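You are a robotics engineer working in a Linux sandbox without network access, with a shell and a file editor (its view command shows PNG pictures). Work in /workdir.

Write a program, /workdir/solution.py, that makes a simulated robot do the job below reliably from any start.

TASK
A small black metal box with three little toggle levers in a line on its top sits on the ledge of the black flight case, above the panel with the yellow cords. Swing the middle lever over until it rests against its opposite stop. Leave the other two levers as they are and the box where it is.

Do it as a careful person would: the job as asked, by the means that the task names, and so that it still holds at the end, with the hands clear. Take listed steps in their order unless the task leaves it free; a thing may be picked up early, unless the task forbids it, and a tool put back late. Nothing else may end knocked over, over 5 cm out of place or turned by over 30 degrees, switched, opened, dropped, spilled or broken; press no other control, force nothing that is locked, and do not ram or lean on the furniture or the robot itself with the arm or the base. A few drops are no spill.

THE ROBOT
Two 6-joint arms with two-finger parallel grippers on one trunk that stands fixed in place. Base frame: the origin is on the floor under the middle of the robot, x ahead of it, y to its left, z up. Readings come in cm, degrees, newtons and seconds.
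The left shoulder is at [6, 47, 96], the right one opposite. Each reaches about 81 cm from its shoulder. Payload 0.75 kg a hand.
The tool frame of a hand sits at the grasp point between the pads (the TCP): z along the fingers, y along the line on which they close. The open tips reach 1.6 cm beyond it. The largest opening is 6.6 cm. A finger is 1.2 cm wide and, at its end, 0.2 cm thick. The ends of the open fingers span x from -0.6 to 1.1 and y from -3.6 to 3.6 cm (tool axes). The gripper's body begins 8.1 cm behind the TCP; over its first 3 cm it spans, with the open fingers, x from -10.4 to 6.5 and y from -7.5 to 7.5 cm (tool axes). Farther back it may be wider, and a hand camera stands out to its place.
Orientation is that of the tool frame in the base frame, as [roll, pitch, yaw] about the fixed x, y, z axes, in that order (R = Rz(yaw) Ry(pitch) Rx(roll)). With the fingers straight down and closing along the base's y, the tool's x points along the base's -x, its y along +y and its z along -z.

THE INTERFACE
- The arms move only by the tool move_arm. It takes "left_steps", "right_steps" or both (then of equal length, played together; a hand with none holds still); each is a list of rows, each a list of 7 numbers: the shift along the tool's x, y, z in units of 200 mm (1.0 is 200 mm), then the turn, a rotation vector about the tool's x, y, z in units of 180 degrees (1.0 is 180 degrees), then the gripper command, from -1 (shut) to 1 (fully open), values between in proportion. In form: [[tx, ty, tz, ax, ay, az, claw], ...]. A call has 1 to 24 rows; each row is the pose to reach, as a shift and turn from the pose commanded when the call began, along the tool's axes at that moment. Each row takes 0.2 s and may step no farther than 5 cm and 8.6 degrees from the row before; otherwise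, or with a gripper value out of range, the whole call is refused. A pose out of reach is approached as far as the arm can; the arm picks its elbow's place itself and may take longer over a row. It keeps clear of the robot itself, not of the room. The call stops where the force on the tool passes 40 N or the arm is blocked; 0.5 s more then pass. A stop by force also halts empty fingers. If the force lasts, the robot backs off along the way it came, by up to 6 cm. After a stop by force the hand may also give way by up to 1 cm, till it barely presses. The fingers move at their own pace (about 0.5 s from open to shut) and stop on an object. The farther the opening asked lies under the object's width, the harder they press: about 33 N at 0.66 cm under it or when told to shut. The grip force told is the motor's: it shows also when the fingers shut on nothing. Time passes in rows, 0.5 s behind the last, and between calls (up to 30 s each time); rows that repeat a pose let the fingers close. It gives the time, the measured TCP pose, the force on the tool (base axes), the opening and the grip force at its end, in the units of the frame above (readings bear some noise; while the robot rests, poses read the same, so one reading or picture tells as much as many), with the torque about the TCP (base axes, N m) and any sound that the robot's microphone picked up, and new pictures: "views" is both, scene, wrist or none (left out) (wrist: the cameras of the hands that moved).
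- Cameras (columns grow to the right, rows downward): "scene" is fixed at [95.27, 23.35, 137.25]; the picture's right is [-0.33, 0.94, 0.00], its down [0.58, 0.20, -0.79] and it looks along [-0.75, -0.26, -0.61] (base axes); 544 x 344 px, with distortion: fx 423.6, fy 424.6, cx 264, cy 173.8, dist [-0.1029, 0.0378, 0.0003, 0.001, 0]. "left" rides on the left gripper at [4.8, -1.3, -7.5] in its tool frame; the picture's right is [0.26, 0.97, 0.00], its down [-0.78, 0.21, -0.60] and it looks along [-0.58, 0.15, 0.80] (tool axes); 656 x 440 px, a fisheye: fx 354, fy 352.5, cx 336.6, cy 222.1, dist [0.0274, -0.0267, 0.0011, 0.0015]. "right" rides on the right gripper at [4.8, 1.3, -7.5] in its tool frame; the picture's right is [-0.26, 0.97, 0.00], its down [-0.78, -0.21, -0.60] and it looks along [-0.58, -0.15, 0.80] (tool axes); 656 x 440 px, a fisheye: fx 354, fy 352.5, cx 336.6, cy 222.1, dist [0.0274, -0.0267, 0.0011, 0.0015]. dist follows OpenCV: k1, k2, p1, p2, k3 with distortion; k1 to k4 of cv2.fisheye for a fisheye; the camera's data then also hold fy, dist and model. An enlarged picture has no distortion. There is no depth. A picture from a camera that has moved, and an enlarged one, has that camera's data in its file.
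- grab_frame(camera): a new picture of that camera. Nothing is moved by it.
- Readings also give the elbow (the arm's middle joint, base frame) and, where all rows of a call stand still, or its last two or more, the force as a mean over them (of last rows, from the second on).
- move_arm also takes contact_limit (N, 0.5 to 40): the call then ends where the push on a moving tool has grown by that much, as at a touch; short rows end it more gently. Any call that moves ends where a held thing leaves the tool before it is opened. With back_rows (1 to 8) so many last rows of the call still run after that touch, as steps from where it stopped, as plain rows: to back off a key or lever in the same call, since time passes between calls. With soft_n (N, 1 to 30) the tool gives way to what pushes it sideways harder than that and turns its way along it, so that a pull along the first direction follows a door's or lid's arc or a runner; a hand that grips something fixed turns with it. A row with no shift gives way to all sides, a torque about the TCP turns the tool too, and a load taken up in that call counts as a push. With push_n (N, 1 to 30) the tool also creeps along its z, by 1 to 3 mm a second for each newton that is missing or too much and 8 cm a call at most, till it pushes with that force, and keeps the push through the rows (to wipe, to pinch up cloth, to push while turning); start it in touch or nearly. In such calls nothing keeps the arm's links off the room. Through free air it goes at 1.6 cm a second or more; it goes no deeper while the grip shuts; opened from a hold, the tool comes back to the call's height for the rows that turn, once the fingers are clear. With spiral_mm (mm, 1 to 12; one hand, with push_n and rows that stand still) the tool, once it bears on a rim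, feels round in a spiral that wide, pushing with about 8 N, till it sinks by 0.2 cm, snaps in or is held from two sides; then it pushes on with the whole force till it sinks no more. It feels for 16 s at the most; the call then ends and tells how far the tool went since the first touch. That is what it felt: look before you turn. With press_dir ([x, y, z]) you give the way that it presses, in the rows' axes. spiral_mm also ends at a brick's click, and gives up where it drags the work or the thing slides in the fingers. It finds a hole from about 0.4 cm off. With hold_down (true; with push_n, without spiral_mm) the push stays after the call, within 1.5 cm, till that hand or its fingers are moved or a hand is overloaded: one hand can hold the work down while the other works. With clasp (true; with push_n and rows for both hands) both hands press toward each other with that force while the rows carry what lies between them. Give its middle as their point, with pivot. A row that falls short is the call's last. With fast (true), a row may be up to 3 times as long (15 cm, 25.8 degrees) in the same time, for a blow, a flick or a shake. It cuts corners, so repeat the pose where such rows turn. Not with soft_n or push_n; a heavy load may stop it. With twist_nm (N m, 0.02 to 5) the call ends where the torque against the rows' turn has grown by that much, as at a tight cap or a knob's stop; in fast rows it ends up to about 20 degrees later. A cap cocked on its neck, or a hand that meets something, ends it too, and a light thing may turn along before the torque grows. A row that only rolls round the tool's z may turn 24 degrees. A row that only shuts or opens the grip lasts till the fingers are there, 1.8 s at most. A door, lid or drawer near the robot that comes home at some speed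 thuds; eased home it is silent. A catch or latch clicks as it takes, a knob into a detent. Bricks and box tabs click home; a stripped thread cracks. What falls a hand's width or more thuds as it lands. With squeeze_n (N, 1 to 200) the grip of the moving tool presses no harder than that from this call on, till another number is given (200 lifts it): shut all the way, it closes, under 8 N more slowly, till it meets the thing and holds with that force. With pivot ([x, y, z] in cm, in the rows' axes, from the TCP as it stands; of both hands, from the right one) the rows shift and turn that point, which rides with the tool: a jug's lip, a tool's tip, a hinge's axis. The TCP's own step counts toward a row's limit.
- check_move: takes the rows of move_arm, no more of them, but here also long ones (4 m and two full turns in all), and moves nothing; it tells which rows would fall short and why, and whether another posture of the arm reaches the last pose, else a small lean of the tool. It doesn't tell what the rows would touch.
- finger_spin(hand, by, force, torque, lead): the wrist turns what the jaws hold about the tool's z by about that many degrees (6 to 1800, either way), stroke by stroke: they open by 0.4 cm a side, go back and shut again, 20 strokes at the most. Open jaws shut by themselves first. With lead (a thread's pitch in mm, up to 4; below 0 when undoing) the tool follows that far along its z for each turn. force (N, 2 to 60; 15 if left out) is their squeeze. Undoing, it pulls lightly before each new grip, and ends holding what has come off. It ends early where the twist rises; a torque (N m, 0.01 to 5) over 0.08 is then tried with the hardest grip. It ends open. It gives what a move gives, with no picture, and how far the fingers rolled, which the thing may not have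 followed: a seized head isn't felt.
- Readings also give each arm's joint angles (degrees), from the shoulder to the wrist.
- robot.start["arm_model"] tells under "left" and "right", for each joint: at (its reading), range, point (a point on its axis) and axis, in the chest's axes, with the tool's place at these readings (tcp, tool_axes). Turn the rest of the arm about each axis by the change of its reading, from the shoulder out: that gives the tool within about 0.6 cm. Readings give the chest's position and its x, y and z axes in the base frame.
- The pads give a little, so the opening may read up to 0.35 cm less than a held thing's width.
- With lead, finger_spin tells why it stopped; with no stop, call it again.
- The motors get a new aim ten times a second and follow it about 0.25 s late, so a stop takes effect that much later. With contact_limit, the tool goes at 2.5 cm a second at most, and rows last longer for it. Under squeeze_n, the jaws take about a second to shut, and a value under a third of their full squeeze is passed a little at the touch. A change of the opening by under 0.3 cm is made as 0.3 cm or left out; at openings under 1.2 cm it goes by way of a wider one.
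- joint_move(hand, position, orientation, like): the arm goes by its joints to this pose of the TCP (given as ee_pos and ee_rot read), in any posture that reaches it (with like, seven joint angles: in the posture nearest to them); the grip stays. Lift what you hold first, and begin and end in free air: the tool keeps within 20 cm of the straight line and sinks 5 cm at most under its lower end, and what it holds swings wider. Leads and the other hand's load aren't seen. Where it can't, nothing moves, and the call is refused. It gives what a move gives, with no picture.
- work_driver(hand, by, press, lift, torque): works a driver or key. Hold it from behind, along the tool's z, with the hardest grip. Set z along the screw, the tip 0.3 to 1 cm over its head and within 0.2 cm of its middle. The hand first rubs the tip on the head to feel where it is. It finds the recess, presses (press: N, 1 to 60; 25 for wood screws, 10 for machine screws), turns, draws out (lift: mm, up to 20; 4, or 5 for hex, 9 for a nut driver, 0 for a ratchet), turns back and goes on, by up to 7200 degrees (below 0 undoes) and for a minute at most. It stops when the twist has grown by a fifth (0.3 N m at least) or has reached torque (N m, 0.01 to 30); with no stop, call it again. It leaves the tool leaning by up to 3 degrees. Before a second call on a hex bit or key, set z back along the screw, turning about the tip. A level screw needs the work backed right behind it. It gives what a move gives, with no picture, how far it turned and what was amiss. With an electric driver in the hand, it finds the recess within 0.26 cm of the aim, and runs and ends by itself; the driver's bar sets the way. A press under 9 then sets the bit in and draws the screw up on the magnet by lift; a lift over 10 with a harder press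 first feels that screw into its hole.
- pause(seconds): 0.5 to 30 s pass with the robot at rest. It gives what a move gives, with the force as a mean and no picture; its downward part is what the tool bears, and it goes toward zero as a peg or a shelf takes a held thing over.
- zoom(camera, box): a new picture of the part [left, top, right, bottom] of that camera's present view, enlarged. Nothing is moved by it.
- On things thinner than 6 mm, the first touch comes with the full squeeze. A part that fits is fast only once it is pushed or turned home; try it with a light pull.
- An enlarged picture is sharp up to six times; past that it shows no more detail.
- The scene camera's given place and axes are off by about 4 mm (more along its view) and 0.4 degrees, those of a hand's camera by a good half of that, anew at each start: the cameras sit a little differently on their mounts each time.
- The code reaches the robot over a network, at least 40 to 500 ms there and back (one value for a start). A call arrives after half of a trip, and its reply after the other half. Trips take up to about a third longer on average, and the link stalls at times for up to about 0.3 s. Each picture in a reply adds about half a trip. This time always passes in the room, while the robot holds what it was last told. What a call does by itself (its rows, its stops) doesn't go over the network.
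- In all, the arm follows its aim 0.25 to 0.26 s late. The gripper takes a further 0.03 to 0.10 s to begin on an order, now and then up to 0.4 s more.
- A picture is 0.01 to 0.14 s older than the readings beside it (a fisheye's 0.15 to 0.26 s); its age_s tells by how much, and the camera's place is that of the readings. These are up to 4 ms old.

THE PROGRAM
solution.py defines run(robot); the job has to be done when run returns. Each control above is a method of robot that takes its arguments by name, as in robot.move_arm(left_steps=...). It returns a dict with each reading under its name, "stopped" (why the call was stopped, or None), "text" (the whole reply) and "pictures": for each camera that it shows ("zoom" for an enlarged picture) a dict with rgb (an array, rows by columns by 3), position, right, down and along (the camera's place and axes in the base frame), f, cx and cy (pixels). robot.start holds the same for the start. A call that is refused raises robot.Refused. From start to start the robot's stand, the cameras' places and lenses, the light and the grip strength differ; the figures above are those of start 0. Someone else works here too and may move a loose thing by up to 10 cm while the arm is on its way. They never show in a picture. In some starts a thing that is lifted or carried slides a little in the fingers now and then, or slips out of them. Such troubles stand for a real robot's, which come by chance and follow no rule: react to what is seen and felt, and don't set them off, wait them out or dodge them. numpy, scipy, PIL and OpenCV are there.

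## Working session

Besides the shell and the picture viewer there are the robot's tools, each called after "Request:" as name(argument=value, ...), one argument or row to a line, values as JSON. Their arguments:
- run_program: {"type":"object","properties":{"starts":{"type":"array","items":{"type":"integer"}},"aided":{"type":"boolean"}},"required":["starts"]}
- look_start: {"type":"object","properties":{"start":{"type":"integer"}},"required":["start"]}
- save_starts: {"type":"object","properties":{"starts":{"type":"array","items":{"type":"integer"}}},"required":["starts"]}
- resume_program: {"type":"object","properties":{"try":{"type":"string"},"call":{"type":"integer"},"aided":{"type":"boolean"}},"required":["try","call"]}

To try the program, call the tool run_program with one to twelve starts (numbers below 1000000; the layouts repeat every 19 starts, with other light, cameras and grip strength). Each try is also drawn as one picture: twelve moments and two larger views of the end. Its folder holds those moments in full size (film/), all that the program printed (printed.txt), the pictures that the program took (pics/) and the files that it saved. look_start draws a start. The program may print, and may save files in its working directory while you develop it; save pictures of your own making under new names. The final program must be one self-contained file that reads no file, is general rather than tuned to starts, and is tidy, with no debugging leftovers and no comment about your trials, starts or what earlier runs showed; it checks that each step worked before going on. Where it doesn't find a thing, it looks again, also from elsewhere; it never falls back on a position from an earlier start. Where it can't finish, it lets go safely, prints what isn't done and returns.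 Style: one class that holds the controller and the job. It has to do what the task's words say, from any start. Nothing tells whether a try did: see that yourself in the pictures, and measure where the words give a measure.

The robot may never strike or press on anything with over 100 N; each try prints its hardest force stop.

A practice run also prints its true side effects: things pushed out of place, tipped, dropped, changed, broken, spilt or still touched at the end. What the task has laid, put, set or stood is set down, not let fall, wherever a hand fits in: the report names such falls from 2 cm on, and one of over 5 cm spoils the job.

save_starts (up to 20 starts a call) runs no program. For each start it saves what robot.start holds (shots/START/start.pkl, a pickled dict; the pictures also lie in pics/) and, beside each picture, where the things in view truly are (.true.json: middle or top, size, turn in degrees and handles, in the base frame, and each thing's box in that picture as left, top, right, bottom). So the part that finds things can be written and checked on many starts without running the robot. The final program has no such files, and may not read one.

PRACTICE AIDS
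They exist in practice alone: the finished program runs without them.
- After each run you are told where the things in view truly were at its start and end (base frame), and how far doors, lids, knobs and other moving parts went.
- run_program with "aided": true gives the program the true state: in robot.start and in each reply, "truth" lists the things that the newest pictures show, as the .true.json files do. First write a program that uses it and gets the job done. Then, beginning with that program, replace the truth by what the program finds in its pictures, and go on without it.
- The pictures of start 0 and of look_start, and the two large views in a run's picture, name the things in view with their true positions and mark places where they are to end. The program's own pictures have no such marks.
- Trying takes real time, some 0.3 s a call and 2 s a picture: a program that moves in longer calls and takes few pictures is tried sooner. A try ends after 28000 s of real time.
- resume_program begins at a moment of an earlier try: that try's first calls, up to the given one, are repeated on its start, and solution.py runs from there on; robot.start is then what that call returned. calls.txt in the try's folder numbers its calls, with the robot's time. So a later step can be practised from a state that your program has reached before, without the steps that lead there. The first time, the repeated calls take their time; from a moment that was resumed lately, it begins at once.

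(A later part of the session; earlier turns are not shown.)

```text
truly, at the start (base frame, cm): valve compressor power switch middle [60.6, -3.3, 102.8], turned to 44.0 degrees (shut 0.0, open 44.0); headphone amp power switch middle [61.0, -3.0, 93.7], turned to 44.0 degrees (shut 0.0, open 44.0); valve compressor bypass switch middle [65.2, 1.3, 101.8], turned to -0.0 degrees (shut 0.0, open 44.0); equaliser power switch middle [61.0, -3.0, 80.5], turned to 44.0 degrees (shut 0.0, open 44.0)
truly, at the end (base frame, cm): valve compressor power switch middle [60.6, -3.3, 102.8], turned to 44.0 degrees (shut 0.0, open 44.0); headphone amp power switch middle [61.0, -3.0, 93.7], turned to 44.0 degrees (shut 0.0, open 44.0); valve compressor bypass switch middle [65.2, 1.3, 101.8], turned to -0.0 degrees (shut 0.0, open 44.0); equaliser power switch middle [61.0, -3.0, 80.5], turned to 44.0 degrees (shut 0.0, open 44.0)
truly, parts that move: valve compressor power switch turns from 0 (shut) to 44 (open) degrees: 44 at the start, 44 to 44 on the way, 44 at the end; headphone amp power switch turns from 0 (shut) to 44 (open) degrees: 44 at the start, 44 to 44 on the way, 44 at the end; valve compressor bypass switch turns from 0 (shut) to 44 (open) degrees: -0 at the start, -0 to -0 on the way, -0 at the end; equaliser power switch turns from 0 (shut) to 44 (open) degrees: 44 at the start, 44 to 44 on the way, 44 at the end
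go [ 29.19  20.09 111.81] err [-0.15  0.08  0.14] [-0.2 -0.4 -0.1] F [-12.6, 10.1, -11.5] None [41.9, 4.3, 0.0, 74.7, 13.9, 108.0, 65.4] 6.59
go [ 29.19  20.09 111.81] err [-0.13  0.07  0.17] [-0.2 -0.4 -0.1] F [-10.1, 8.7, -9.3] None [41.9, 4.3, 0.0, 74.6, 13.9, 108.0, 65.4] 6.59
go [ 29.19  20.09 111.81] err [-0.11  0.06  0.2 ] [-0.3 -0.3  0.1] F [-6.2, 3.3, -3.3] None [41.8, 4.3, 0.0, 74.5, 14.1, 108.1, 65.4] 4.61
go [ 29.19  20.09 111.81] err [-0.09  0.06  0.21] [-0.3 -0.3  0.1] F [-6.4, 6.6, -5.7] None [41.8, 4.3, 0.0, 74.5, 14.1, 108.1, 65.4] 2.59

start 10: the program ran to its end; ended at 8 s after 7 calls; force stops 0; side effects: none; picture: runs/005_start10/film.png
truly, at the start (base frame, cm): splitter box lift b switch middle [51.2, -2.8, 79.9], turned to -0.0 degrees (shut 0.0, open 44.0); valve compressor power switch middle [53.5, -10.4, 102.8], turned to 44.0 degrees (shut 0.0, open 44.0); headphone amp power switch middle [53.9, -10.1, 93.7], turned to 44.0 degrees (shut 0.0, open 44.0); valve compressor bypass switch middle [58.1, -5.8, 101.8], turned to -0.0 degrees (shut 0.0, open 44.0); splitter box lift c switch middle [48.5, -5.5, 79.9], turned to -0.0 degrees (shut 0.0, open 44.0); equaliser power switch middle [53.9, -10.1, 80.5], turned to 44.0 degrees (shut 0.0, open 44.0); splitter box middle [52.0, -3.9, 76.8], turned -135.0 degrees; valve compressor make up knob middle [63.7, -0.8, 102.3], turned to -0.0 degrees (shut 0.0, open 270.0); splitter box lift a switch middle [53.9, -0.1, 79.8], turned to -0.0 degrees (shut 0.0, open 44.0); valve compressor attack knob middle [69.0, 4.5, 102.3], turned to -0.0 degrees (shut 0.0, open 270.0); splitter cord middle [45.9, -11.4, 68.8]; headphone amp source knob middle [68.3, 3.8,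 92.6], turned to -0.0 degrees (shut 0.0, open 120.0); equaliser treble knob middle [60.9, -3.6, 80.8], turned to 135.0 degrees (shut 0.0, open 270.0); valve compressor ratio knob middle [74.0, 9.5, 102.3], turned to -0.0 degrees (shut 0.0, open 120.0); yellow patch cord plug middle [47.1, 2.4, 67.5], turned -135.0 degrees; headphone amp level knob middle [74.0, 9.5, 92.6], turned to -0.0 degrees (shut 0.0, open 270.0)
truly, at the end (base frame, cm): splitter box lift b switch middle [51.2, -2.8, 79.9], turned to -0.0 degrees (shut 0.0, open 44.0); valve compressor power switch middle [53.5, -10.4, 102.8], turned to 44.0 degrees (shut 0.0, open 44.0); headphone amp power switch middle [53.9, -10.1, 93.7], turned to 44.0 degrees (shut 0.0, open 44.0); valve compressor bypass switch middle [58.1, -5.8, 101.8], turned to -0.0 degrees (shut 0.0, open 44.0); splitter box lift c switch middle [48.5, -5.5, 79.9], turned to -0.0 degrees (shut 0.0, open 44.0); equaliser power switch middle [53.9, -10.1, 80.5], turned to 44.0 degrees (shut 0.0, open 44.0); splitter box middle [52.0, -3.9, 76.8], turned -135.0 degrees; valve compressor make up knob middle [63.7, -0.8, 102.3], turned to -0.0 degrees (shut 0.0, open 270.0); splitter box lift a switch middle [53.9, -0.1, 79.8], turned to -0.0 degrees (shut 0.0, open 44.0); valve compressor attack knob middle [69.0, 4.5, 102.3], turned to -0.0 degrees (shut 0.0, open 270.0); splitter cord middle [45.9, -11.4, 68.8]; headphone amp source knob middle [68.3, 3.8, 92.6], turned to -0.0 degrees (shut 0.0, open 120.0); equaliser treble knob middle [60.9, -3.6, 80.8], turned to 135.0 degrees (shut 0.0, open 270.0); valve compressor ratio knob middle [74.0, 9.5, 102.3], turned to -0.0 degrees (shut 0.0, open 120.0); yellow patch cord plug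 middle [47.1, 2.4, 67.5], turned -135.0 degrees; headphone amp level knob middle [74.0, 9.5, 92.6], turned to -0.0 degrees (shut 0.0, open 270.0)
truly, parts that move: splitter box lift b switch turns from 0 (shut) to 44 (open) degrees: -0 at the start, -0 to -0 on the way, -0 at the end; valve compressor power switch turns from 0 (shut) to 44 (open) degrees: 44 at the start, 44 to 44 on the way, 44 at the end; headphone amp power switch turns from 0 (shut) to 44 (open) degrees: 44 at the start, 44 to 44 on the way, 44 at the end; valve compressor bypass switch turns from 0 (shut) to 44 (open) degrees: -0 at the start, -0 to -0 on the way, -0 at the end; splitter box lift c switch turns from 0 (shut) to 44 (open) degrees: -0 at the start, -0 to -0 on the way, -0 at the end; equaliser power switch turns from 0 (shut) to 44 (open) degrees: 44 at the start, 44 to 44 on the way, 44 at the end; valve compressor make up knob turns from 0 (shut) to 270 (open) degrees: -0 at the start, -0 to -0 on the way, -0 at the end; splitter box lift a switch turns from 0 (shut) to 44 (open) degrees: -0 at the start, -0 to -0 on the way, -0 at the end
go [ 37.3   19.   101.75] err [-0.04  0.08  0.2 ] [-0.1 -0.8 -0.2] F [-15.1, 9.9, -7.5] None [36.0, 17.4, 0.0, 75.7, 12.3, 95.4, 55.9] 6.59
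go [ 37.3   19.   101.75] err [-0.01  0.07  0.22] [-0.2 -0.8 -0.2] F [-11.9, 9.5, -6.2] None [36.0, 17.4, 0.0, 75.6, 12.3, 95.4, 55.9] 6.59
go [ 37.3   19.   101.75] err [-0.04  0.1   0.26] [-0.4 -0.5 -0.2] F [-12.4, 9.1, -6.2] None [35.9, 17.4, 0.0, 75.5, 12.6, 95.7, 55.9] 4.6
go [ 37.3   19.   101.75] err [0.01 0.08 0.23] [-0.2 -0.3 -0.2] F [-13.1, 10.2, -5.8] None [35.9, 17.7, 0.0, 75.2, 12.5, 95.9, 55.9] 2.61

start 11: the program ran to its end; ended at 10 s after 7 calls; force stops 0; side effects: none; picture: runs/005_start11/film.png
truly, at the start (base frame, cm): valve compressor power switch middle [57.1, -6.9, 102.8], turned to 44.0 degrees (shut 0.0, open 44.0); headphone amp power switch middle [57.4, -6.5, 93.7], turned to 44.0 degrees (shut 0.0, open 44.0); valve compressor bypass switch middle [61.7, -2.3, 101.8], turned to -0.0 degrees (shut 0.0, open 44.0); splitter box lift c switch middle [52.1, -1.9, 79.9], turned to -0.0 degrees (shut 0.0, open 44.0); equaliser power switch middle [57.4, -6.5, 80.5], turned to 44.0 degrees (shut 0.0, open 44.0); splitter box middle [55.5, -0.3, 76.8], turned -135.0 degrees; splitter box lift a switch middle [57.4, 3.4, 79.8], turned to -0.0 degrees (shut 0.0, open 44.0); valve compressor make up knob middle [67.2, 2.8, 102.3], turned to -0.0 degrees (shut 0.0, open 270.0); splitter cord middle [49.4, -7.8, 68.8]; equaliser treble knob middle [64.4, -0.1, 80.8], turned to 135.0 degrees (shut 0.0, open 270.0); yellow patch cord plug middle [50.6, 6.0, 67.5], turned -135.0 degrees; valve compressor attack knob middle [72.5, 8.1, 102.3], turned to -0.0 degrees (shut 0.0, open 270.0); headphone amp source knob middle [71.8, 7.4, 92.6], turned to -0.0 degrees (shut 0.0, open 120.0); yellow link cord middle [69.3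, -34.9, 101.9]; yellow patch cord plug middle [50.6, 6.0, 63.8], turned -135.0 degrees; equaliser high mid knob middle [70.4, 5.9, 80.8], turned to 135.0 degrees (shut 0.0, open 270.0)
truly, at the end (base frame, cm): valve compressor power switch middle [57.1, -6.9, 102.8], turned to 44.0 degrees (shut 0.0, open 44.0); headphone amp power switch middle [57.4, -6.5, 93.7], turned to 44.0 degrees (shut 0.0, open 44.0); valve compressor bypass switch middle [61.7, -2.3, 101.8], turned to -0.0 degrees (shut 0.0, open 44.0); splitter box lift c switch middle [52.1, -1.9, 79.9], turned to -0.0 degrees (shut 0.0, open 44.0); equaliser power switch middle [57.4, -6.5, 80.5], turned to 44.0 degrees (shut 0.0, open 44.0); splitter box middle [55.5, -0.3, 76.8], turned -135.0 degrees; splitter box lift a switch middle [57.4, 3.4, 79.8], turned to -0.0 degrees (shut 0.0, open 44.0); valve compressor make up knob middle [67.2, 2.8, 102.3], turned to -0.0 degrees (shut 0.0, open 270.0); splitter cord middle [49.4, -7.8, 68.8]; equaliser treble knob middle [64.4, -0.1, 80.8], turned to 135.0 degrees (shut 0.0, open 270.0); yellow patch cord plug middle [50.6, 6.0, 67.5], turned -135.0 degrees; valve compressor attack knob middle [72.5, 8.1, 102.3], turned to -0.0 degrees (shut 0.0, open 270.0); headphone amp source knob middle [71.8, 7.4, 92.6], turned to -0.0 degrees (shut 0.0, open 120.0); yellow link cord middle [69.3, -34.9, 101.9]; yellow patch cord plug middle [50.6, 6.0, 63.8], turned -135.0 degrees; equaliser high mid knob middle [70.4, 5.9, 80.8], turned to 135.0 degrees (shut 0.0, open 270.0)
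truly, parts that move: valve compressor power switch turns from 0 (shut) to 44 (open) degrees: 44 at the start, 44 to 44 on the way, 44 at the end; headphone amp power switch turns from 0 (shut) to 44 (open) degrees: 44 at the start, 44 to 44 on the way, 44 at the end; valve compressor bypass switch turns from 0 (shut) to 44 (open) degrees: -0 at the start, -0 to -0 on the way, -0 at the end; splitter box lift c switch turns from 0 (shut) to 44 (open) degrees: -0 at the start, -0 to -0 on the way, -0 at the end; equaliser power switch turns from 0 (shut) to 44 (open) degrees: 44 at the start, 44 to 44 on the way, 44 at the end; splitter box lift a switch turns from 0 (shut) to 44 (open) degrees: -0 at the start, -0 to -0 on the way, -0 at the end; valve compressor make up knob turns from 0 (shut) to 270 (open) degrees: -0 at the start, -0 to -0 on the way, -0 at the end; equaliser treble knob turns from 0 (shut) to 270 (open) degrees: 135 at the start, 135 to 135 on the way, 135 at the end
go [ 27.04  10.6  108.48] err [-0.12  0.1   0.22] [-0.3 -0.3 -0.5] F [-13.3, 14.9, -10.8] None [53.3, 15.1, 0.0, 66.1, 14.6, 103.2, 75.6] 6.61
go [ 27.04  10.6  108.48] err [-0.09  0.09  0.25] [-0.4 -0.4 -0.5] F [-10.6, 13.3, -10.2] None [53.3, 15.1, 0.0, 66.0, 14.6, 103.2, 75.6] 6.61
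go [ 27.04  10.6  108.48] err [-0.07  0.08  0.25] [-0.3 -0.3 -0.2] F [-1.9, 2.6, 0.7] None [53.3, 15.2, 0.0, 65.9, 14.6, 103.2, 75.9] 4.61
go [ 27.04  10.6  108.48] err [-0.07  0.09  0.26] [-0.3 -0.3 -0.2] F [-8.1, 9.2, -7.7] None [53.3, 15.2, 0.0, 65.9, 14.6, 103.3, 75.9] 2.61
```

```bash
cd /workdir; python3 - <<'E'
import cv2,numpy as np,pickle
ims=[]
for s,k in ((1,0),(1,1),(1,2),(3,1),(5,1),(10,1)):
    im=pickle.load(open(f'runs/005_start{s}/0{k}_f.pkl','rb'))['pictures']['zoom']['rgb'][:,:,::-1]; im=(255*(im/255.)**0.55).astype(np.uint8).copy()
    for k in range(0,656,50):
        cv2.putText(im,str(k),(k,10),0,0.33,(0,255,0),1); cv2.putText(im,str(k),(0,k),0,0.33,(0,255,0),1)
        for j in range(0,656,50): im[k,j]=(0,255,0)
    ims.append(im)
cv2.imwrite('pics/m.png',np.vstack([np.hstack(ims[:3]),np.hstack(ims[3:])]))
E
```

```text
(no output)
```

View /workdir/pics/m.png

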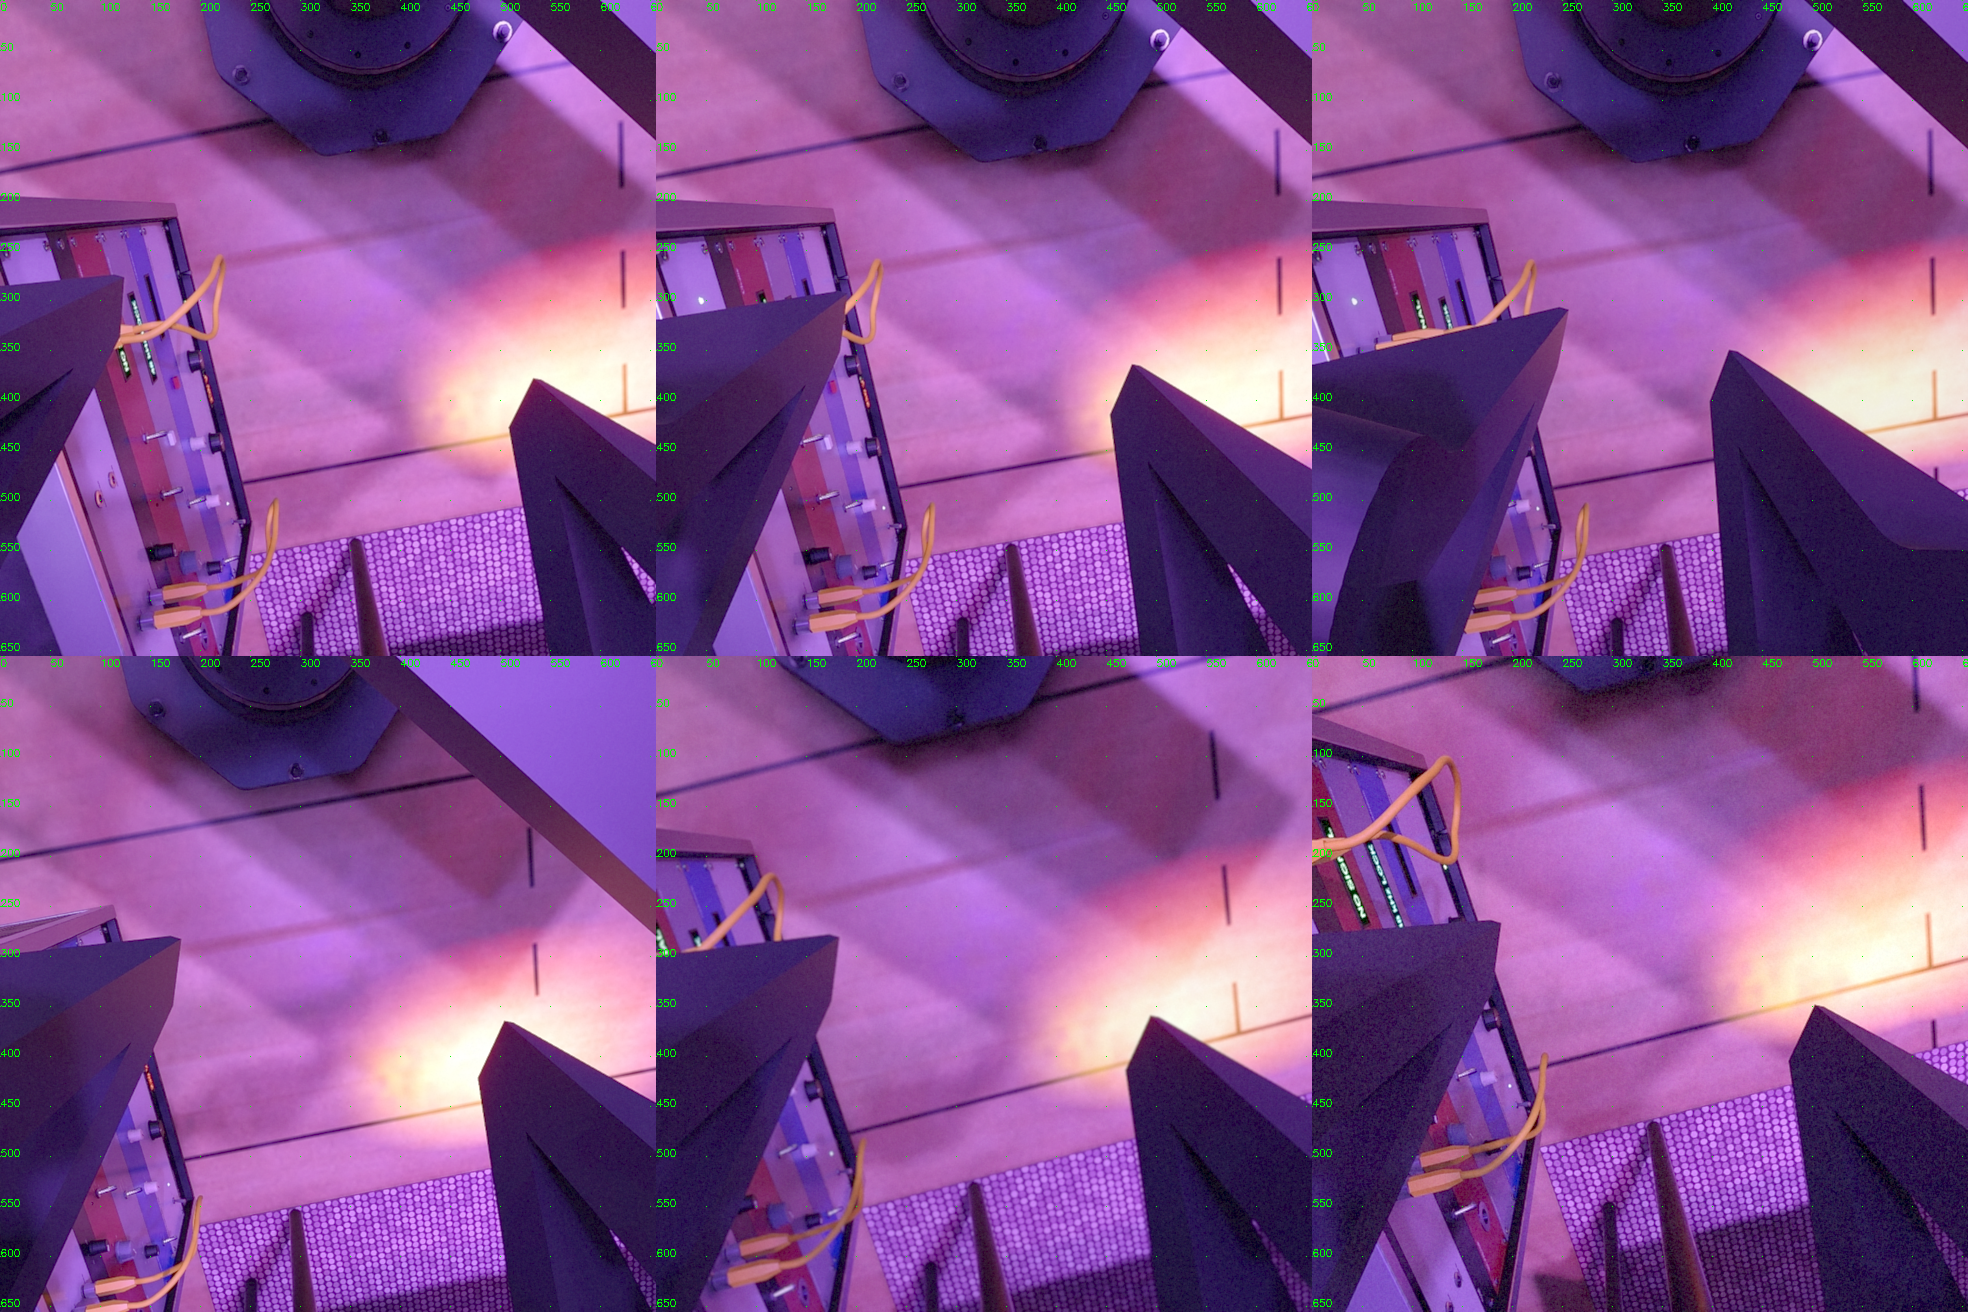

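```bash
cd /workdir; ls; ls dev runs; cat dev/base.py; cat dev/vis.py
```

```text
dev
pics
runs
shots
solution.py
start0
tab.py
dev:
ba.pkl
ba.py
ba2.py
ba3.py
base.py
cap.py
cord.py
fits.pkl
kin.py
mont.py
t1.py
vis.py

runs:
002_start1
003_start6
004_start7
005_start0
005_start1
005_start10
005_start11
005_start2
005_start3
005_start4
005_start5
005_start6
005_start7
005_start8
005_start9
import numpy as np, cv2, pickle, json
from scipy.spatial.transform import Rotation as Rot
def rot(rpy): return Rot.from_euler('xyz',rpy,degrees=True).as_matrix()
class X:
    def __init__(s,robot,hand='left'):
        s.r=robot; s.h=hand; s.last=robot.start; s.grip=1.0; s.k=0; s.log=[]
        s.cp,s.cR=s.pose()
    def pose(s): return np.array(s.last[s.h+'_ee_pos']),rot(s.last[s.h+'_ee_rot'])
    def go(s,p,R,grip=None,step=3.0,views='none',hold=1,**kw):
        if grip is not None: s.grip=grip
        d=s.cR.T@(p-s.cp); w=Rot.from_matrix(s.cR.T@R).as_rotvec(degrees=True)
        n=int(max(1,np.ceil(np.linalg.norm(d)/step),np.ceil(np.linalg.norm(w)/7)))
        rows=[[*(d*i/n/20),*(w*i/n/180),s.grip] for i in list(range(1,n+1))+[n]*hold]
        rows=[[float(v) for v in r] for r in rows]
        s.last=s.r.move_arm(**{s.h+'_steps':rows},views=views,**kw)
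        s.cp,s.cR=np.array(p,float),R
        q,Q=s.pose()
        print('go',np.round(p,2),'err',np.round(q-p,2),np.round(Rot.from_matrix(Q@R.T).as_rotvec(degrees=True),1),'F',s.last[s.h+'_ft_force'],s.last['stopped'],s.last[s.h+'_joint angles'],s.last[s.h+'_width'])
        s.log.append((s.cp.copy(),s.cR.copy(),{k:v for k,v in s.last.items() if k not in('pictures','truth')}))
        return s.last
    def save(s,rep,name):
        pickle.dump(rep,open(f'{s.k:02d}_{name}.pkl','wb')); s.k+=1
    def cam(s):
        q,Q=s.pose(); st=s.r.start; c=st['pictures'][s.h]
        q0,Q0=np.array(st[s.h+'_ee_pos']),rot(st[s.h+'_ee_rot'])
        A=np.c_[c['right'],c['down'],c['along']]
        return q+Q@Q0.T@(c['position']-q0),Q@Q0.T@A,c
    def zoom(s,P,half,name):
        o,A,c=s.cam(); d=A.T@(P-o); r=np.hypot(d[0],d[1]); th=np.arctan2(r,d[2])
        px=np.array([c['cx'],c['cy']])+c['f']*th*d[:2]/r
        px=np.clip(px,half,np.array([656,440])-half)
        rep=s.r.zoom(camera=s.h,box=[int(px[0]-half),int(px[1]-half),int(px[0]+half),int(px[1]+half)])
        rep['state']={k:v for k,v in s.last.items() if k not in('pictures',)}
        s.save(rep,name); return rep
    def truth(s,name,rep=None):
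        for t in (rep or s.last).get('truth',[]):
            if t['name']==name: return t
u=np.array([1,1,0])/2**.5; n=np.array([1,-1,0])/2**.5; z=np.array([0,0,1.])
def tool(tilt,roll=0):
    t=np.radians(tilt)
    tz=n*np.sin(t)-z*np.cos(t); ty=u; tx=np.cross(ty,tz)
    return np.c_[tx,ty,tz]@Rot.from_euler('z',roll,degrees=True).as_matrix()
import numpy as np, cv2
from scipy.spatial.transform import Rotation
from scipy.optimize import least_squares

PITCH = 3.8
LEVERS = (-PITCH, 0.0, PITCH)
MARKS = (("LIFT", -2.68, 0.505, 0.66, 0.285), ("GROUND", -2.5, -0.505, 1.0, 0.195), ("A", -3.8, -1.443, 0.22, 0.25),
         ("LIFT", 1.095, 0.505, 0.66, 0.285), ("GROUND", 1.3, -0.505, 1.0, 0.195), ("B", 0.0, -1.445, 0.22, 0.25),
         ("LIFT", 4.893, 0.505, 0.66, 0.285), ("GROUND", 5.1, -0.505, 1.0, 0.195), ("C", 3.8, -1.443, 0.22, 0.25),
         ("SPLITTER", -3.808, 4.682, 2.86, 0.41))
UP = np.array([0.0, 0.0, 1.0])

def frame(axes, origin):
    pose = np.eye(4)
    pose[:3, :3], pose[:3, 3] = axes, origin
    return pose

def turn(degrees):
    return Rotation.from_rotvec(degrees, degrees=True).as_matrix()

def carry(pose, points):
    return np.asarray(points) @ pose[:3, :3].T + pose[:3, 3]

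def camera_pose(pic):
    axes = np.column_stack([pic["right"], pic["down"], pic["along"]])
    return frame(Rotation.from_matrix(axes).as_matrix(), pic["position"])

def projector(pic, pose):
    lens = np.array([[pic["f"], 0, pic["cx"]], [0, pic["f"], pic["cy"]], [0, 0, 1]])
    return lens @ (np.linalg.inv(camera_pose(pic)) @ pose)[:3]

def project(pic, pose, points):
    p = projector(pic, pose)
    rays = np.asarray(points) @ p[:, :3].T + p[:, 3]
    return rays[..., :2] / rays[..., 2:]

def flatten(pic, image, pose, middle, size, scale):
    """The picture redrawn on the plane z = 0 of pose"""
    w, h = size
    grid = np.array([[1 / scale, 0, middle[0] - (w - 1) / 2 / scale],
                     [0, -1 / scale, middle[1] + (h - 1) / 2 / scale], [0, 0, 0], [0, 0, 1]])
    return cv2.warpPerspective(image, projector(pic, pose) @ grid, (w, h),
                               flags=cv2.WARP_INVERSE_MAP | cv2.INTER_LINEAR, borderMode=cv2.BORDER_REPLICATE)

def grey(pic):
    return np.sqrt(pic["rgb"].astype(np.float32) @ np.float32([0.45, 0.3, 0.25]) + 10)

def draw_word(word, width, height, scale, size):
    sheet = np.zeros((200, 1000), np.uint8)
    cv2.putText(sheet, word, (20, 150), cv2.FONT_HERSHEY_SIMPLEX, 5, 255, 20, cv2.LINE_AA)
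    x, y, w, h = cv2.boundingRect(sheet)
    fine = 4
    ink = cv2.resize(sheet[y:y + h, x:x + w], (2 * round(width * scale * fine / 2), 2 * round(height * scale * fine / 2)), interpolation=cv2.INTER_AREA)
    pad = (np.array(size[::-1]) * fine - ink.shape) // 2
    return cv2.resize(np.pad(ink, np.c_[pad, pad]).astype(np.float32), size, interpolation=cv2.INTER_AREA)

SC = 50
_glyphs = {}
def match_marks(pic, image, box, reach):
    blur = 0.9 * SC * np.linalg.norm(pic["position"] - box[:3, 3]) / pic["f"]
    out = []
    r = round(reach * SC)
    for i, (word, x, y, w, h) in enumerate(MARKS):
        size = (round((w + 0.3) * SC), round((h + 0.24) * SC))
        if word not in _glyphs: _glyphs[word] = draw_word(word, w, h, SC, size)
        glyph = cv2.GaussianBlur(_glyphs[word], (0, 0), blur)
        patch = flatten(pic, image, box, (x, y), (size[0] + 2 * r, size[1] + 2 * r), SC)
        patch = cv2.GaussianBlur(patch, (0, 0), 0.6)
        score = cv2.matchTemplate(patch, glyph, cv2.TM_CCOEFF_NORMED)
        _, best, _, (c, l) = cv2.minMaxLoc(score[1:-1, 1:-1])
        s = score[l:l + 3, c:c + 3]
        dx = np.clip(0.5 * (s[1, 2] - s[1, 0]) / max(2 * s[1, 1] - s[1, 0] - s[1, 2], 1e-6), -1, 1)
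        dy = np.clip(0.5 * (s[2, 1] - s[0, 1]) / max(2 * s[1, 1] - s[0, 1] - s[2, 1], 1e-6), -1, 1)
        spot = (x + (c + 1 + dx - r) / SC, y - (l + 1 + dy - r) / SC, 0)
        out.append((i, best, project(pic, box, spot)))
    return out

def fit_box(pic, guess, verbose=False):
    image = grey(pic)
    box = guess
    for reach in (0.45, 0.25, 0.1):
        found = [m for m in match_marks(pic, image, box, reach) if m[1] > 0.55]
        if len(found) < 4:
            return None, found
        model = np.array([(*MARKS[i][1:3], 0) for i, _, _ in found])
        seen = np.array([m[2] for m in found])
        unit = 0.015 * pic["f"] / np.linalg.norm(pic["position"] - box[:3, 3])
        def moved(v): return guess @ frame(turn(v[:3]), v[3:])
        def misfit(v): return np.r_[(project(pic, moved(v), model) - seen).ravel() / unit, v[:3] / 6]
        s = least_squares(misfit, np.zeros(6), loss="soft_l1")
        s = least_squares(misfit, s.x, loss="cauchy")
        box = moved(s.x)
    err = np.linalg.norm(s.fun[:-3].reshape(-1, 2), axis=1)
    if verbose: print([(MARKS[m[0]][0], round(m[1], 2), round(float(e), 1)) for m, e in zip(found, err)])
    return box, [m for m, e in zip(found, err) if e < 4]

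def search(pic, yaws, ranges, tilt=np.eye(3), top=5):
    scale = 10
    rows, cols = pic["rgb"].shape[:2]
    cam = camera_pose(pic)
    ray = cam[:3, :3] @ [(cols / 2 - pic["cx"]) / pic["f"], (rows / 2 - pic["cy"]) / pic["f"], 1]
    ray /= np.linalg.norm(ray)
    image = grey(pic)
    size = (116, 40)
    pattern = np.zeros(size[::-1], np.float32)
    mid = np.array([0.6, -0.4])
    for word, x, y, w, h in MARKS[:-1]:
        gx = (np.arange(size[0]) - (size[0] - 1) / 2) / scale + mid[0]
        gy = -(np.arange(size[1]) - (size[1] - 1) / 2) / scale + mid[1]
        pattern += np.outer(np.clip((h / 2 - abs(gy - y)) * scale + 0.5, 0, 1), np.clip((w / 2 - abs(gx - x)) * scale + 0.5, 0, 1)).astype(np.float32)
    band = lambda a, s: cv2.GaussianBlur(a, (0, 0), 0.11 * s) - cv2.GaussianBlur(a, (0, 0), 0.3 * s)
    pattern = band(pattern, scale)
    hits = []
    for dist in ranges:
        fine = band(image, pic["f"] / dist)
        fine = fine / np.sqrt(cv2.GaussianBlur(fine ** 2, (0, 0), 0.4 * pic["f"] / dist) + 0.06 ** 2)
        n = int(scale * dist * cols / pic["f"] * 1.5) + size[0]
        for yaw in yaws:
            plane = frame(tilt @ turn(UP * yaw), cam[:3, 3] + ray * dist)
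            flat = flatten(pic, np.pad(fine[1:-1,1:-1],1), plane, (0, 0), (n, n), scale)
            score = cv2.matchTemplate(flat, pattern, cv2.TM_CCORR) / np.abs(pattern).sum()
            _, best, _, (c, l) = cv2.minMaxLoc(score)
            shift = np.array([c + (size[0] - n) / 2, -l - (size[1] - n) / 2]) / scale - mid
            hits.append((best, plane @ frame(np.eye(3), (*shift, 0)), yaw, dist))
    hits.sort(key=lambda h: -h[0])
    return hits[:top]
```

```bash
cd /workdir; cat solution.py | tail -60; cat dev/cap.py; cat dev/cord.py; cat dev/mont.py; cat dev/kin.py
```

```text
import numpy as np, cv2, pickle, json
from scipy.spatial.transform import Rotation as Rot
def rot(rpy): return Rot.from_euler('xyz',rpy,degrees=True).as_matrix()
class X:
    def __init__(s,robot,hand='left'):
        s.r=robot; s.h=hand; s.last=robot.start; s.grip=1.0; s.k=0; s.log=[]
        s.cp,s.cR=s.pose()
    def pose(s): return np.array(s.last[s.h+'_ee_pos']),rot(s.last[s.h+'_ee_rot'])
    def go(s,p,R,grip=None,step=3.0,views='none',hold=1,**kw):
        if grip is not None: s.grip=grip
        d=s.cR.T@(p-s.cp); w=Rot.from_matrix(s.cR.T@R).as_rotvec(degrees=True)
        n=int(max(1,np.ceil(np.linalg.norm(d)/step),np.ceil(np.linalg.norm(w)/7)))
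        rows=[[*(d*i/n/20),*(w*i/n/180),s.grip] for i in list(range(1,n+1))+[n]*hold]
        rows=[[float(v) for v in r] for r in rows]
        s.last=s.r.move_arm(**{s.h+'_steps':rows},views=views,**kw)
        s.cp,s.cR=np.array(p,float),R
        q,Q=s.pose()
        print('go',np.round(p,2),'err',np.round(q-p,2),np.round(Rot.from_matrix(Q@R.T).as_rotvec(degrees=True),1),'F',s.last[s.h+'_ft_force'],s.last['stopped'],s.last[s.h+'_joint angles'],s.last[s.h+'_width'])
        s.log.append((s.cp.copy(),s.cR.copy(),{k:v for k,v in s.last.items() if k not in('pictures','truth')}))
        return s.last
    def save(s,rep,name):
        pickle.dump(rep,open(f'{s.k:02d}_{name}.pkl','wb')); s.k+=1
    def cam(s):
        q,Q=s.pose(); st=s.r.start; c=st['pictures'][s.h]
        q0,Q0=np.array(st[s.h+'_ee_pos']),rot(st[s.h+'_ee_rot'])
        A=np.c_[c['right'],c['down'],c['along']]
        return q+Q@Q0.T@(c['position']-q0),Q@Q0.T@A,c
    def zoom(s,P,half,name):
        o,A,c=s.cam(); d=A.T@(P-o); r=np.hypot(d[0],d[1]); th=np.arctan2(r,d[2])
        px=np.array([c['cx'],c['cy']])+c['f']*th*d[:2]/r
        px=np.clip(px,half,np.array([656,440])-half)
        rep=s.r.zoom(camera=s.h,box=[int(px[0]-half),int(px[1]-half),int(px[0]+half),int(px[1]+half)])
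        rep['state']={k:v for k,v in s.last.items() if k not in('pictures',)}
        s.save(rep,name); return rep
    def truth(s,name,rep=None):
        for t in (rep or s.last).get('truth',[]):
            if t['name']==name: return t
u=np.array([1,1,0])/2**.5; n=np.array([1,-1,0])/2**.5; z=np.array([0,0,1.])
def tool(tilt,roll=0):
    t=np.radians(tilt)
    tz=n*np.sin(t)-z*np.cos(t); ty=u; tx=np.cross(ty,tz)
    return np.c_[tx,ty,tz]@Rot.from_euler('z',roll,degrees=True).as_matrix()
def run(robot):
    x=X(robot)
    P=np.array([55.1,.4,78.6])
    p0=x.cp.copy()
    R=Rot.from_euler('z',20,degrees=True).as_matrix()@x.cR
    R=R@Rot.from_euler('y',15,degrees=True).as_matrix()
    x.go(p0,R,grip=1,hold=2)
    for g in (1,0.4,-0.2):
        x.go(p0,R,grip=g,hold=4)
        rep=robot.zoom(camera='left',box=[190,20,480,310]); rep['state']={k:v for k,v in x.last.items() if k!='pictures'}; x.save(rep,'f')
import sys,pickle; sys.path.insert(0,'dev')
from vis import *
from scipy.ndimage import map_coordinates
from scipy.optimize import minimize
np.set_printoptions(precision=3,suppress=True,linewidth=200)
fits=pickle.load(open('dev/fits.pkl','rb'))
th=np.linspace(0,2*np.pi,48,endpoint=False)
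def ring(x,p,dr=0):
    a=np.radians(p[4]); c=np.array([x+p[0],p[1],p[2]])
    return c+(p[3]+dr)*(np.outer(np.cos(th),[1,0,0])+np.outer(np.sin(th),[0,np.cos(a),-np.sin(a)]))
G=[cv2.GaussianBlur(grey(p),(0,0),0.8) for _,p,_,_ in fits]
def cost(p,xs):
    t=0
    for (f,pic,box,_),g in zip(fits,G):
        for x in xs:
            a=project(pic,box,ring(x,p,-0.02)); b=project(pic,box,ring(x,p,0.02))
            d=map_coordinates(g,a.T[::-1],order=1,mode='nearest')-map_coordinates(g,b.T[::-1],order=1,mode='nearest')
            t+=np.tanh(d/2).mean()
    return -t
for xs in ([-3.8],[0],[3.8],LEVERS):
    s=minimize(cost,[0,-.8,2.0,.3,-22],args=(xs,),method='Powell'); print(s.x,s.fun)
p=s.x; ims=[]
for (f,pic,box,_) in fits:
    c=project(pic,box,[0,-.2,1]); k=90/(pic['f']/np.linalg.norm(pic['position']-box[:3,3]))
    M=np.array([[k,0,150-k*c[0]],[0,k,150-k*c[1]]])
    im=cv2.warpAffine(pic['rgb'][:,:,::-1],M,(300,300),flags=cv2.INTER_CUBIC); im=(255*(im/255.)**.6).astype(np.uint8)
    hexa=[(0.55*np.sin(a),0.55*np.cos(a),zz) for a in np.arange(6)*np.pi/3 for zz in (0,0.2)]
    for q in project(pic,box,np.r_[ring(0,p)[::3],[[0,0,0]],hexa]): cv2.circle(im,tuple(np.round(M@[*q,1]).astype(int)),1,(0,255,0),-1)
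    ims.append(im)
cv2.imwrite('pics/m.png',np.vstack([np.hstack(ims[i:i+5]) for i in range(0,20,5)]))
import pickle,numpy as np,cv2,json,sys
ims=[]
for s in map(int,sys.argv[1:]):
    st=pickle.load(open(f'shots/{s}/start.pkl','rb')); pic=st['pictures']['left']
    rgb=cv2.GaussianBlur(pic['rgb'],(0,0),1).astype(np.float32)
    r,g,b=rgb.transpose(2,0,1)
    y=((r+g)/2-b)/(r+20)
    th=cv2.morphologyEx(y,cv2.MORPH_TOPHAT,np.ones((21,21)))
    m=((y>0.1)&(th>0.25)&(r>110)&(g>0.4*r)&(g<0.85*r)).astype(np.uint8)
    im=pic['rgb'][:,:,::-1].copy(); im[m>0]=(0,255,0)
    n,lab,stt,cen=cv2.connectedComponentsWithStats(cv2.dilate(m,np.ones((15,15))))
    L=sorted([(int(m[lab==i].sum()),tuple(cen[i].astype(int))) for i in range(1,n)],reverse=True)[:4]
    print(s,[(a,tuple(map(int,b))) for a,b in L])
    ims.append(cv2.resize(im,(480,322),interpolation=cv2.INTER_AREA))
while len(ims)%4: ims.append(ims[0]*0)
cv2.imwrite('pics/m.png',np.vstack([np.hstack(ims[i:i+4]) for i in range(0,len(ims),4)]))
import sys,cv2,numpy as np
def mont(files,out,cols=3,w=656,gamma=1.0):
    ims=[]
    for f in files:
        im=cv2.imread(f) if isinstance(f,str) else f
        im=cv2.resize(im,(w,int(w*im.shape[0]/im.shape[1])),interpolation=cv2.INTER_AREA if w<im.shape[1] else cv2.INTER_CUBIC)
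        im=(255*(im/255.)**gamma).astype(np.uint8)
        if isinstance(f,str): cv2.putText(im,f[-22:],(5,15),0,0.5,(0,255,0),1)
        ims.append(im)
    h=max(i.shape[0] for i in ims)
    ims=[np.pad(i,((0,h-i.shape[0]),(0,0),(0,0))) for i in ims]
    while len(ims)%cols: ims.append(ims[0]*0)
    cv2.imwrite(out,np.vstack([np.hstack(ims[i:i+cols]) for i in range(0,len(ims),cols)]))
if __name__=='__main__':
    mont(sys.argv[5:],sys.argv[1],int(sys.argv[2]),int(sys.argv[3]),float(sys.argv[4]))
import numpy as np, pickle
from scipy.spatial.transform import Rotation as Rot
def rot(rpy): return Rot.from_euler('xyz',rpy,degrees=True).as_matrix()
class Kin:
    def __init__(s,m,chest=(0,0,96)):
        s.at=np.array(m['at']); s.pt=np.array(m['point'])+chest; s.ax=np.array(m['axis']); s.tcp=np.array(m['tcp'])+chest; s.R=Rot.from_matrix(np.array(m['tool_axes']).T).as_matrix()
    def fk(s,q):
        R=np.eye(3); t=np.zeros(3); P=[];A=[]
        for i in range(7):
            P.append(R@s.pt[i]+t); A.append(R@s.ax[i])
            Ri=Rot.from_rotvec(s.ax[i]*np.radians(q[i]-s.at[i])).as_matrix()
            t=R@(s.pt[i]-Ri@s.pt[i])+t; R=R@Ri
        p=R@s.tcp+t
        J=np.array([np.r_[np.cross(a,p-o)*np.pi/180,a] for a,o in zip(A,P)]).T
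        return p,R@s.R,J
    def ik(s,p,R,q):
        q=np.array(q,float)
        for i in range(20):
            a,A,J=s.fk(q)
            q+=np.linalg.pinv(J)@np.r_[p-a,Rot.from_matrix(R@A.T).as_rotvec(degrees=True)]
        return q
if __name__=='__main__':
    import sys
    np.set_printoptions(precision=2,suppress=True,linewidth=200)
    log,m=pickle.load(open(sys.argv[1],'rb'))
    k=Kin(m['left']); prev=None
    for cp,cR,r in log:
        q=np.array(r['left_joint angles']); p,R,J=k.fk(q)
        qm=k.ik(np.array(r['left_ee_pos']),rot(r['left_ee_rot']),q)
        qc=k.ik(cp,cR,q)
        I=[0,1,3,4,5,6]
        print('fkerr',p-r['left_ee_pos'],'dq',(qm-prev)[I] if prev is not None else None,'cmd-meas',(qc-qm)[I]); prev=qm
    print(J)
```

```bash
cd /workdir; python dev/mont.py pics/m.png 3 520 0.8 runs/005_start1/pics/*zoom*.png runs/005_start3/pics/*zoom*.png; ls runs/005_start1 runs/005_start1/pics runs/004_start7 runs/004_start7/pics
```

```text
runs/004_start7:
00_far.pkl
01_far2.pkl
02_v1.pkl
03_v2.pkl
04_v3.pkl
05_v4.pkl
06_s.pkl
07_s.pkl
08_s.pkl
09_s.pkl
10_s.pkl
11_s.pkl
12_s.pkl
13_s.pkl
14_v5.pkl
15_v6.pkl
16_v7.pkl
calls.txt
film
film.png
log.pkl
pics
printed.txt
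solution.py

runs/004_start7/pics:
000_left.json
000_left.png
000_right.json
000_right.png
000_scene.json
000_scene.png
001_left.json
001_left.png
002_zoom.json
002_zoom.png
003_zoom.json
003_zoom.png
006_zoom.json
006_zoom.png
008_zoom.json
008_zoom.png
010_zoom.json
010_zoom.png
012_zoom.json
012_zoom.png
021_zoom.json
021_zoom.png
034_zoom.json
034_zoom.png
039_zoom.json
039_zoom.png
050_zoom.json
050_zoom.png
063_zoom.json
063_zoom.png
068_zoom.json
068_zoom.png
075_zoom.json
075_zoom.png
088_zoom.json
088_zoom.png
090_zoom.json
090_zoom.png
093_zoom.json
093_zoom.png
095_zoom.json
095_zoom.png

runs/005_start1:
00_f.pkl
01_f.pkl
02_f.pkl
calls.txt
film
film.png
pics
printed.txt
solution.py

runs/005_start1/pics:
000_left.json
000_left.png
000_right.json
000_right.png
000_scene.json
000_scene.png
003_zoom.json
003_zoom.png
006_zoom.json
006_zoom.png
008_zoom.json
008_zoom.png
```

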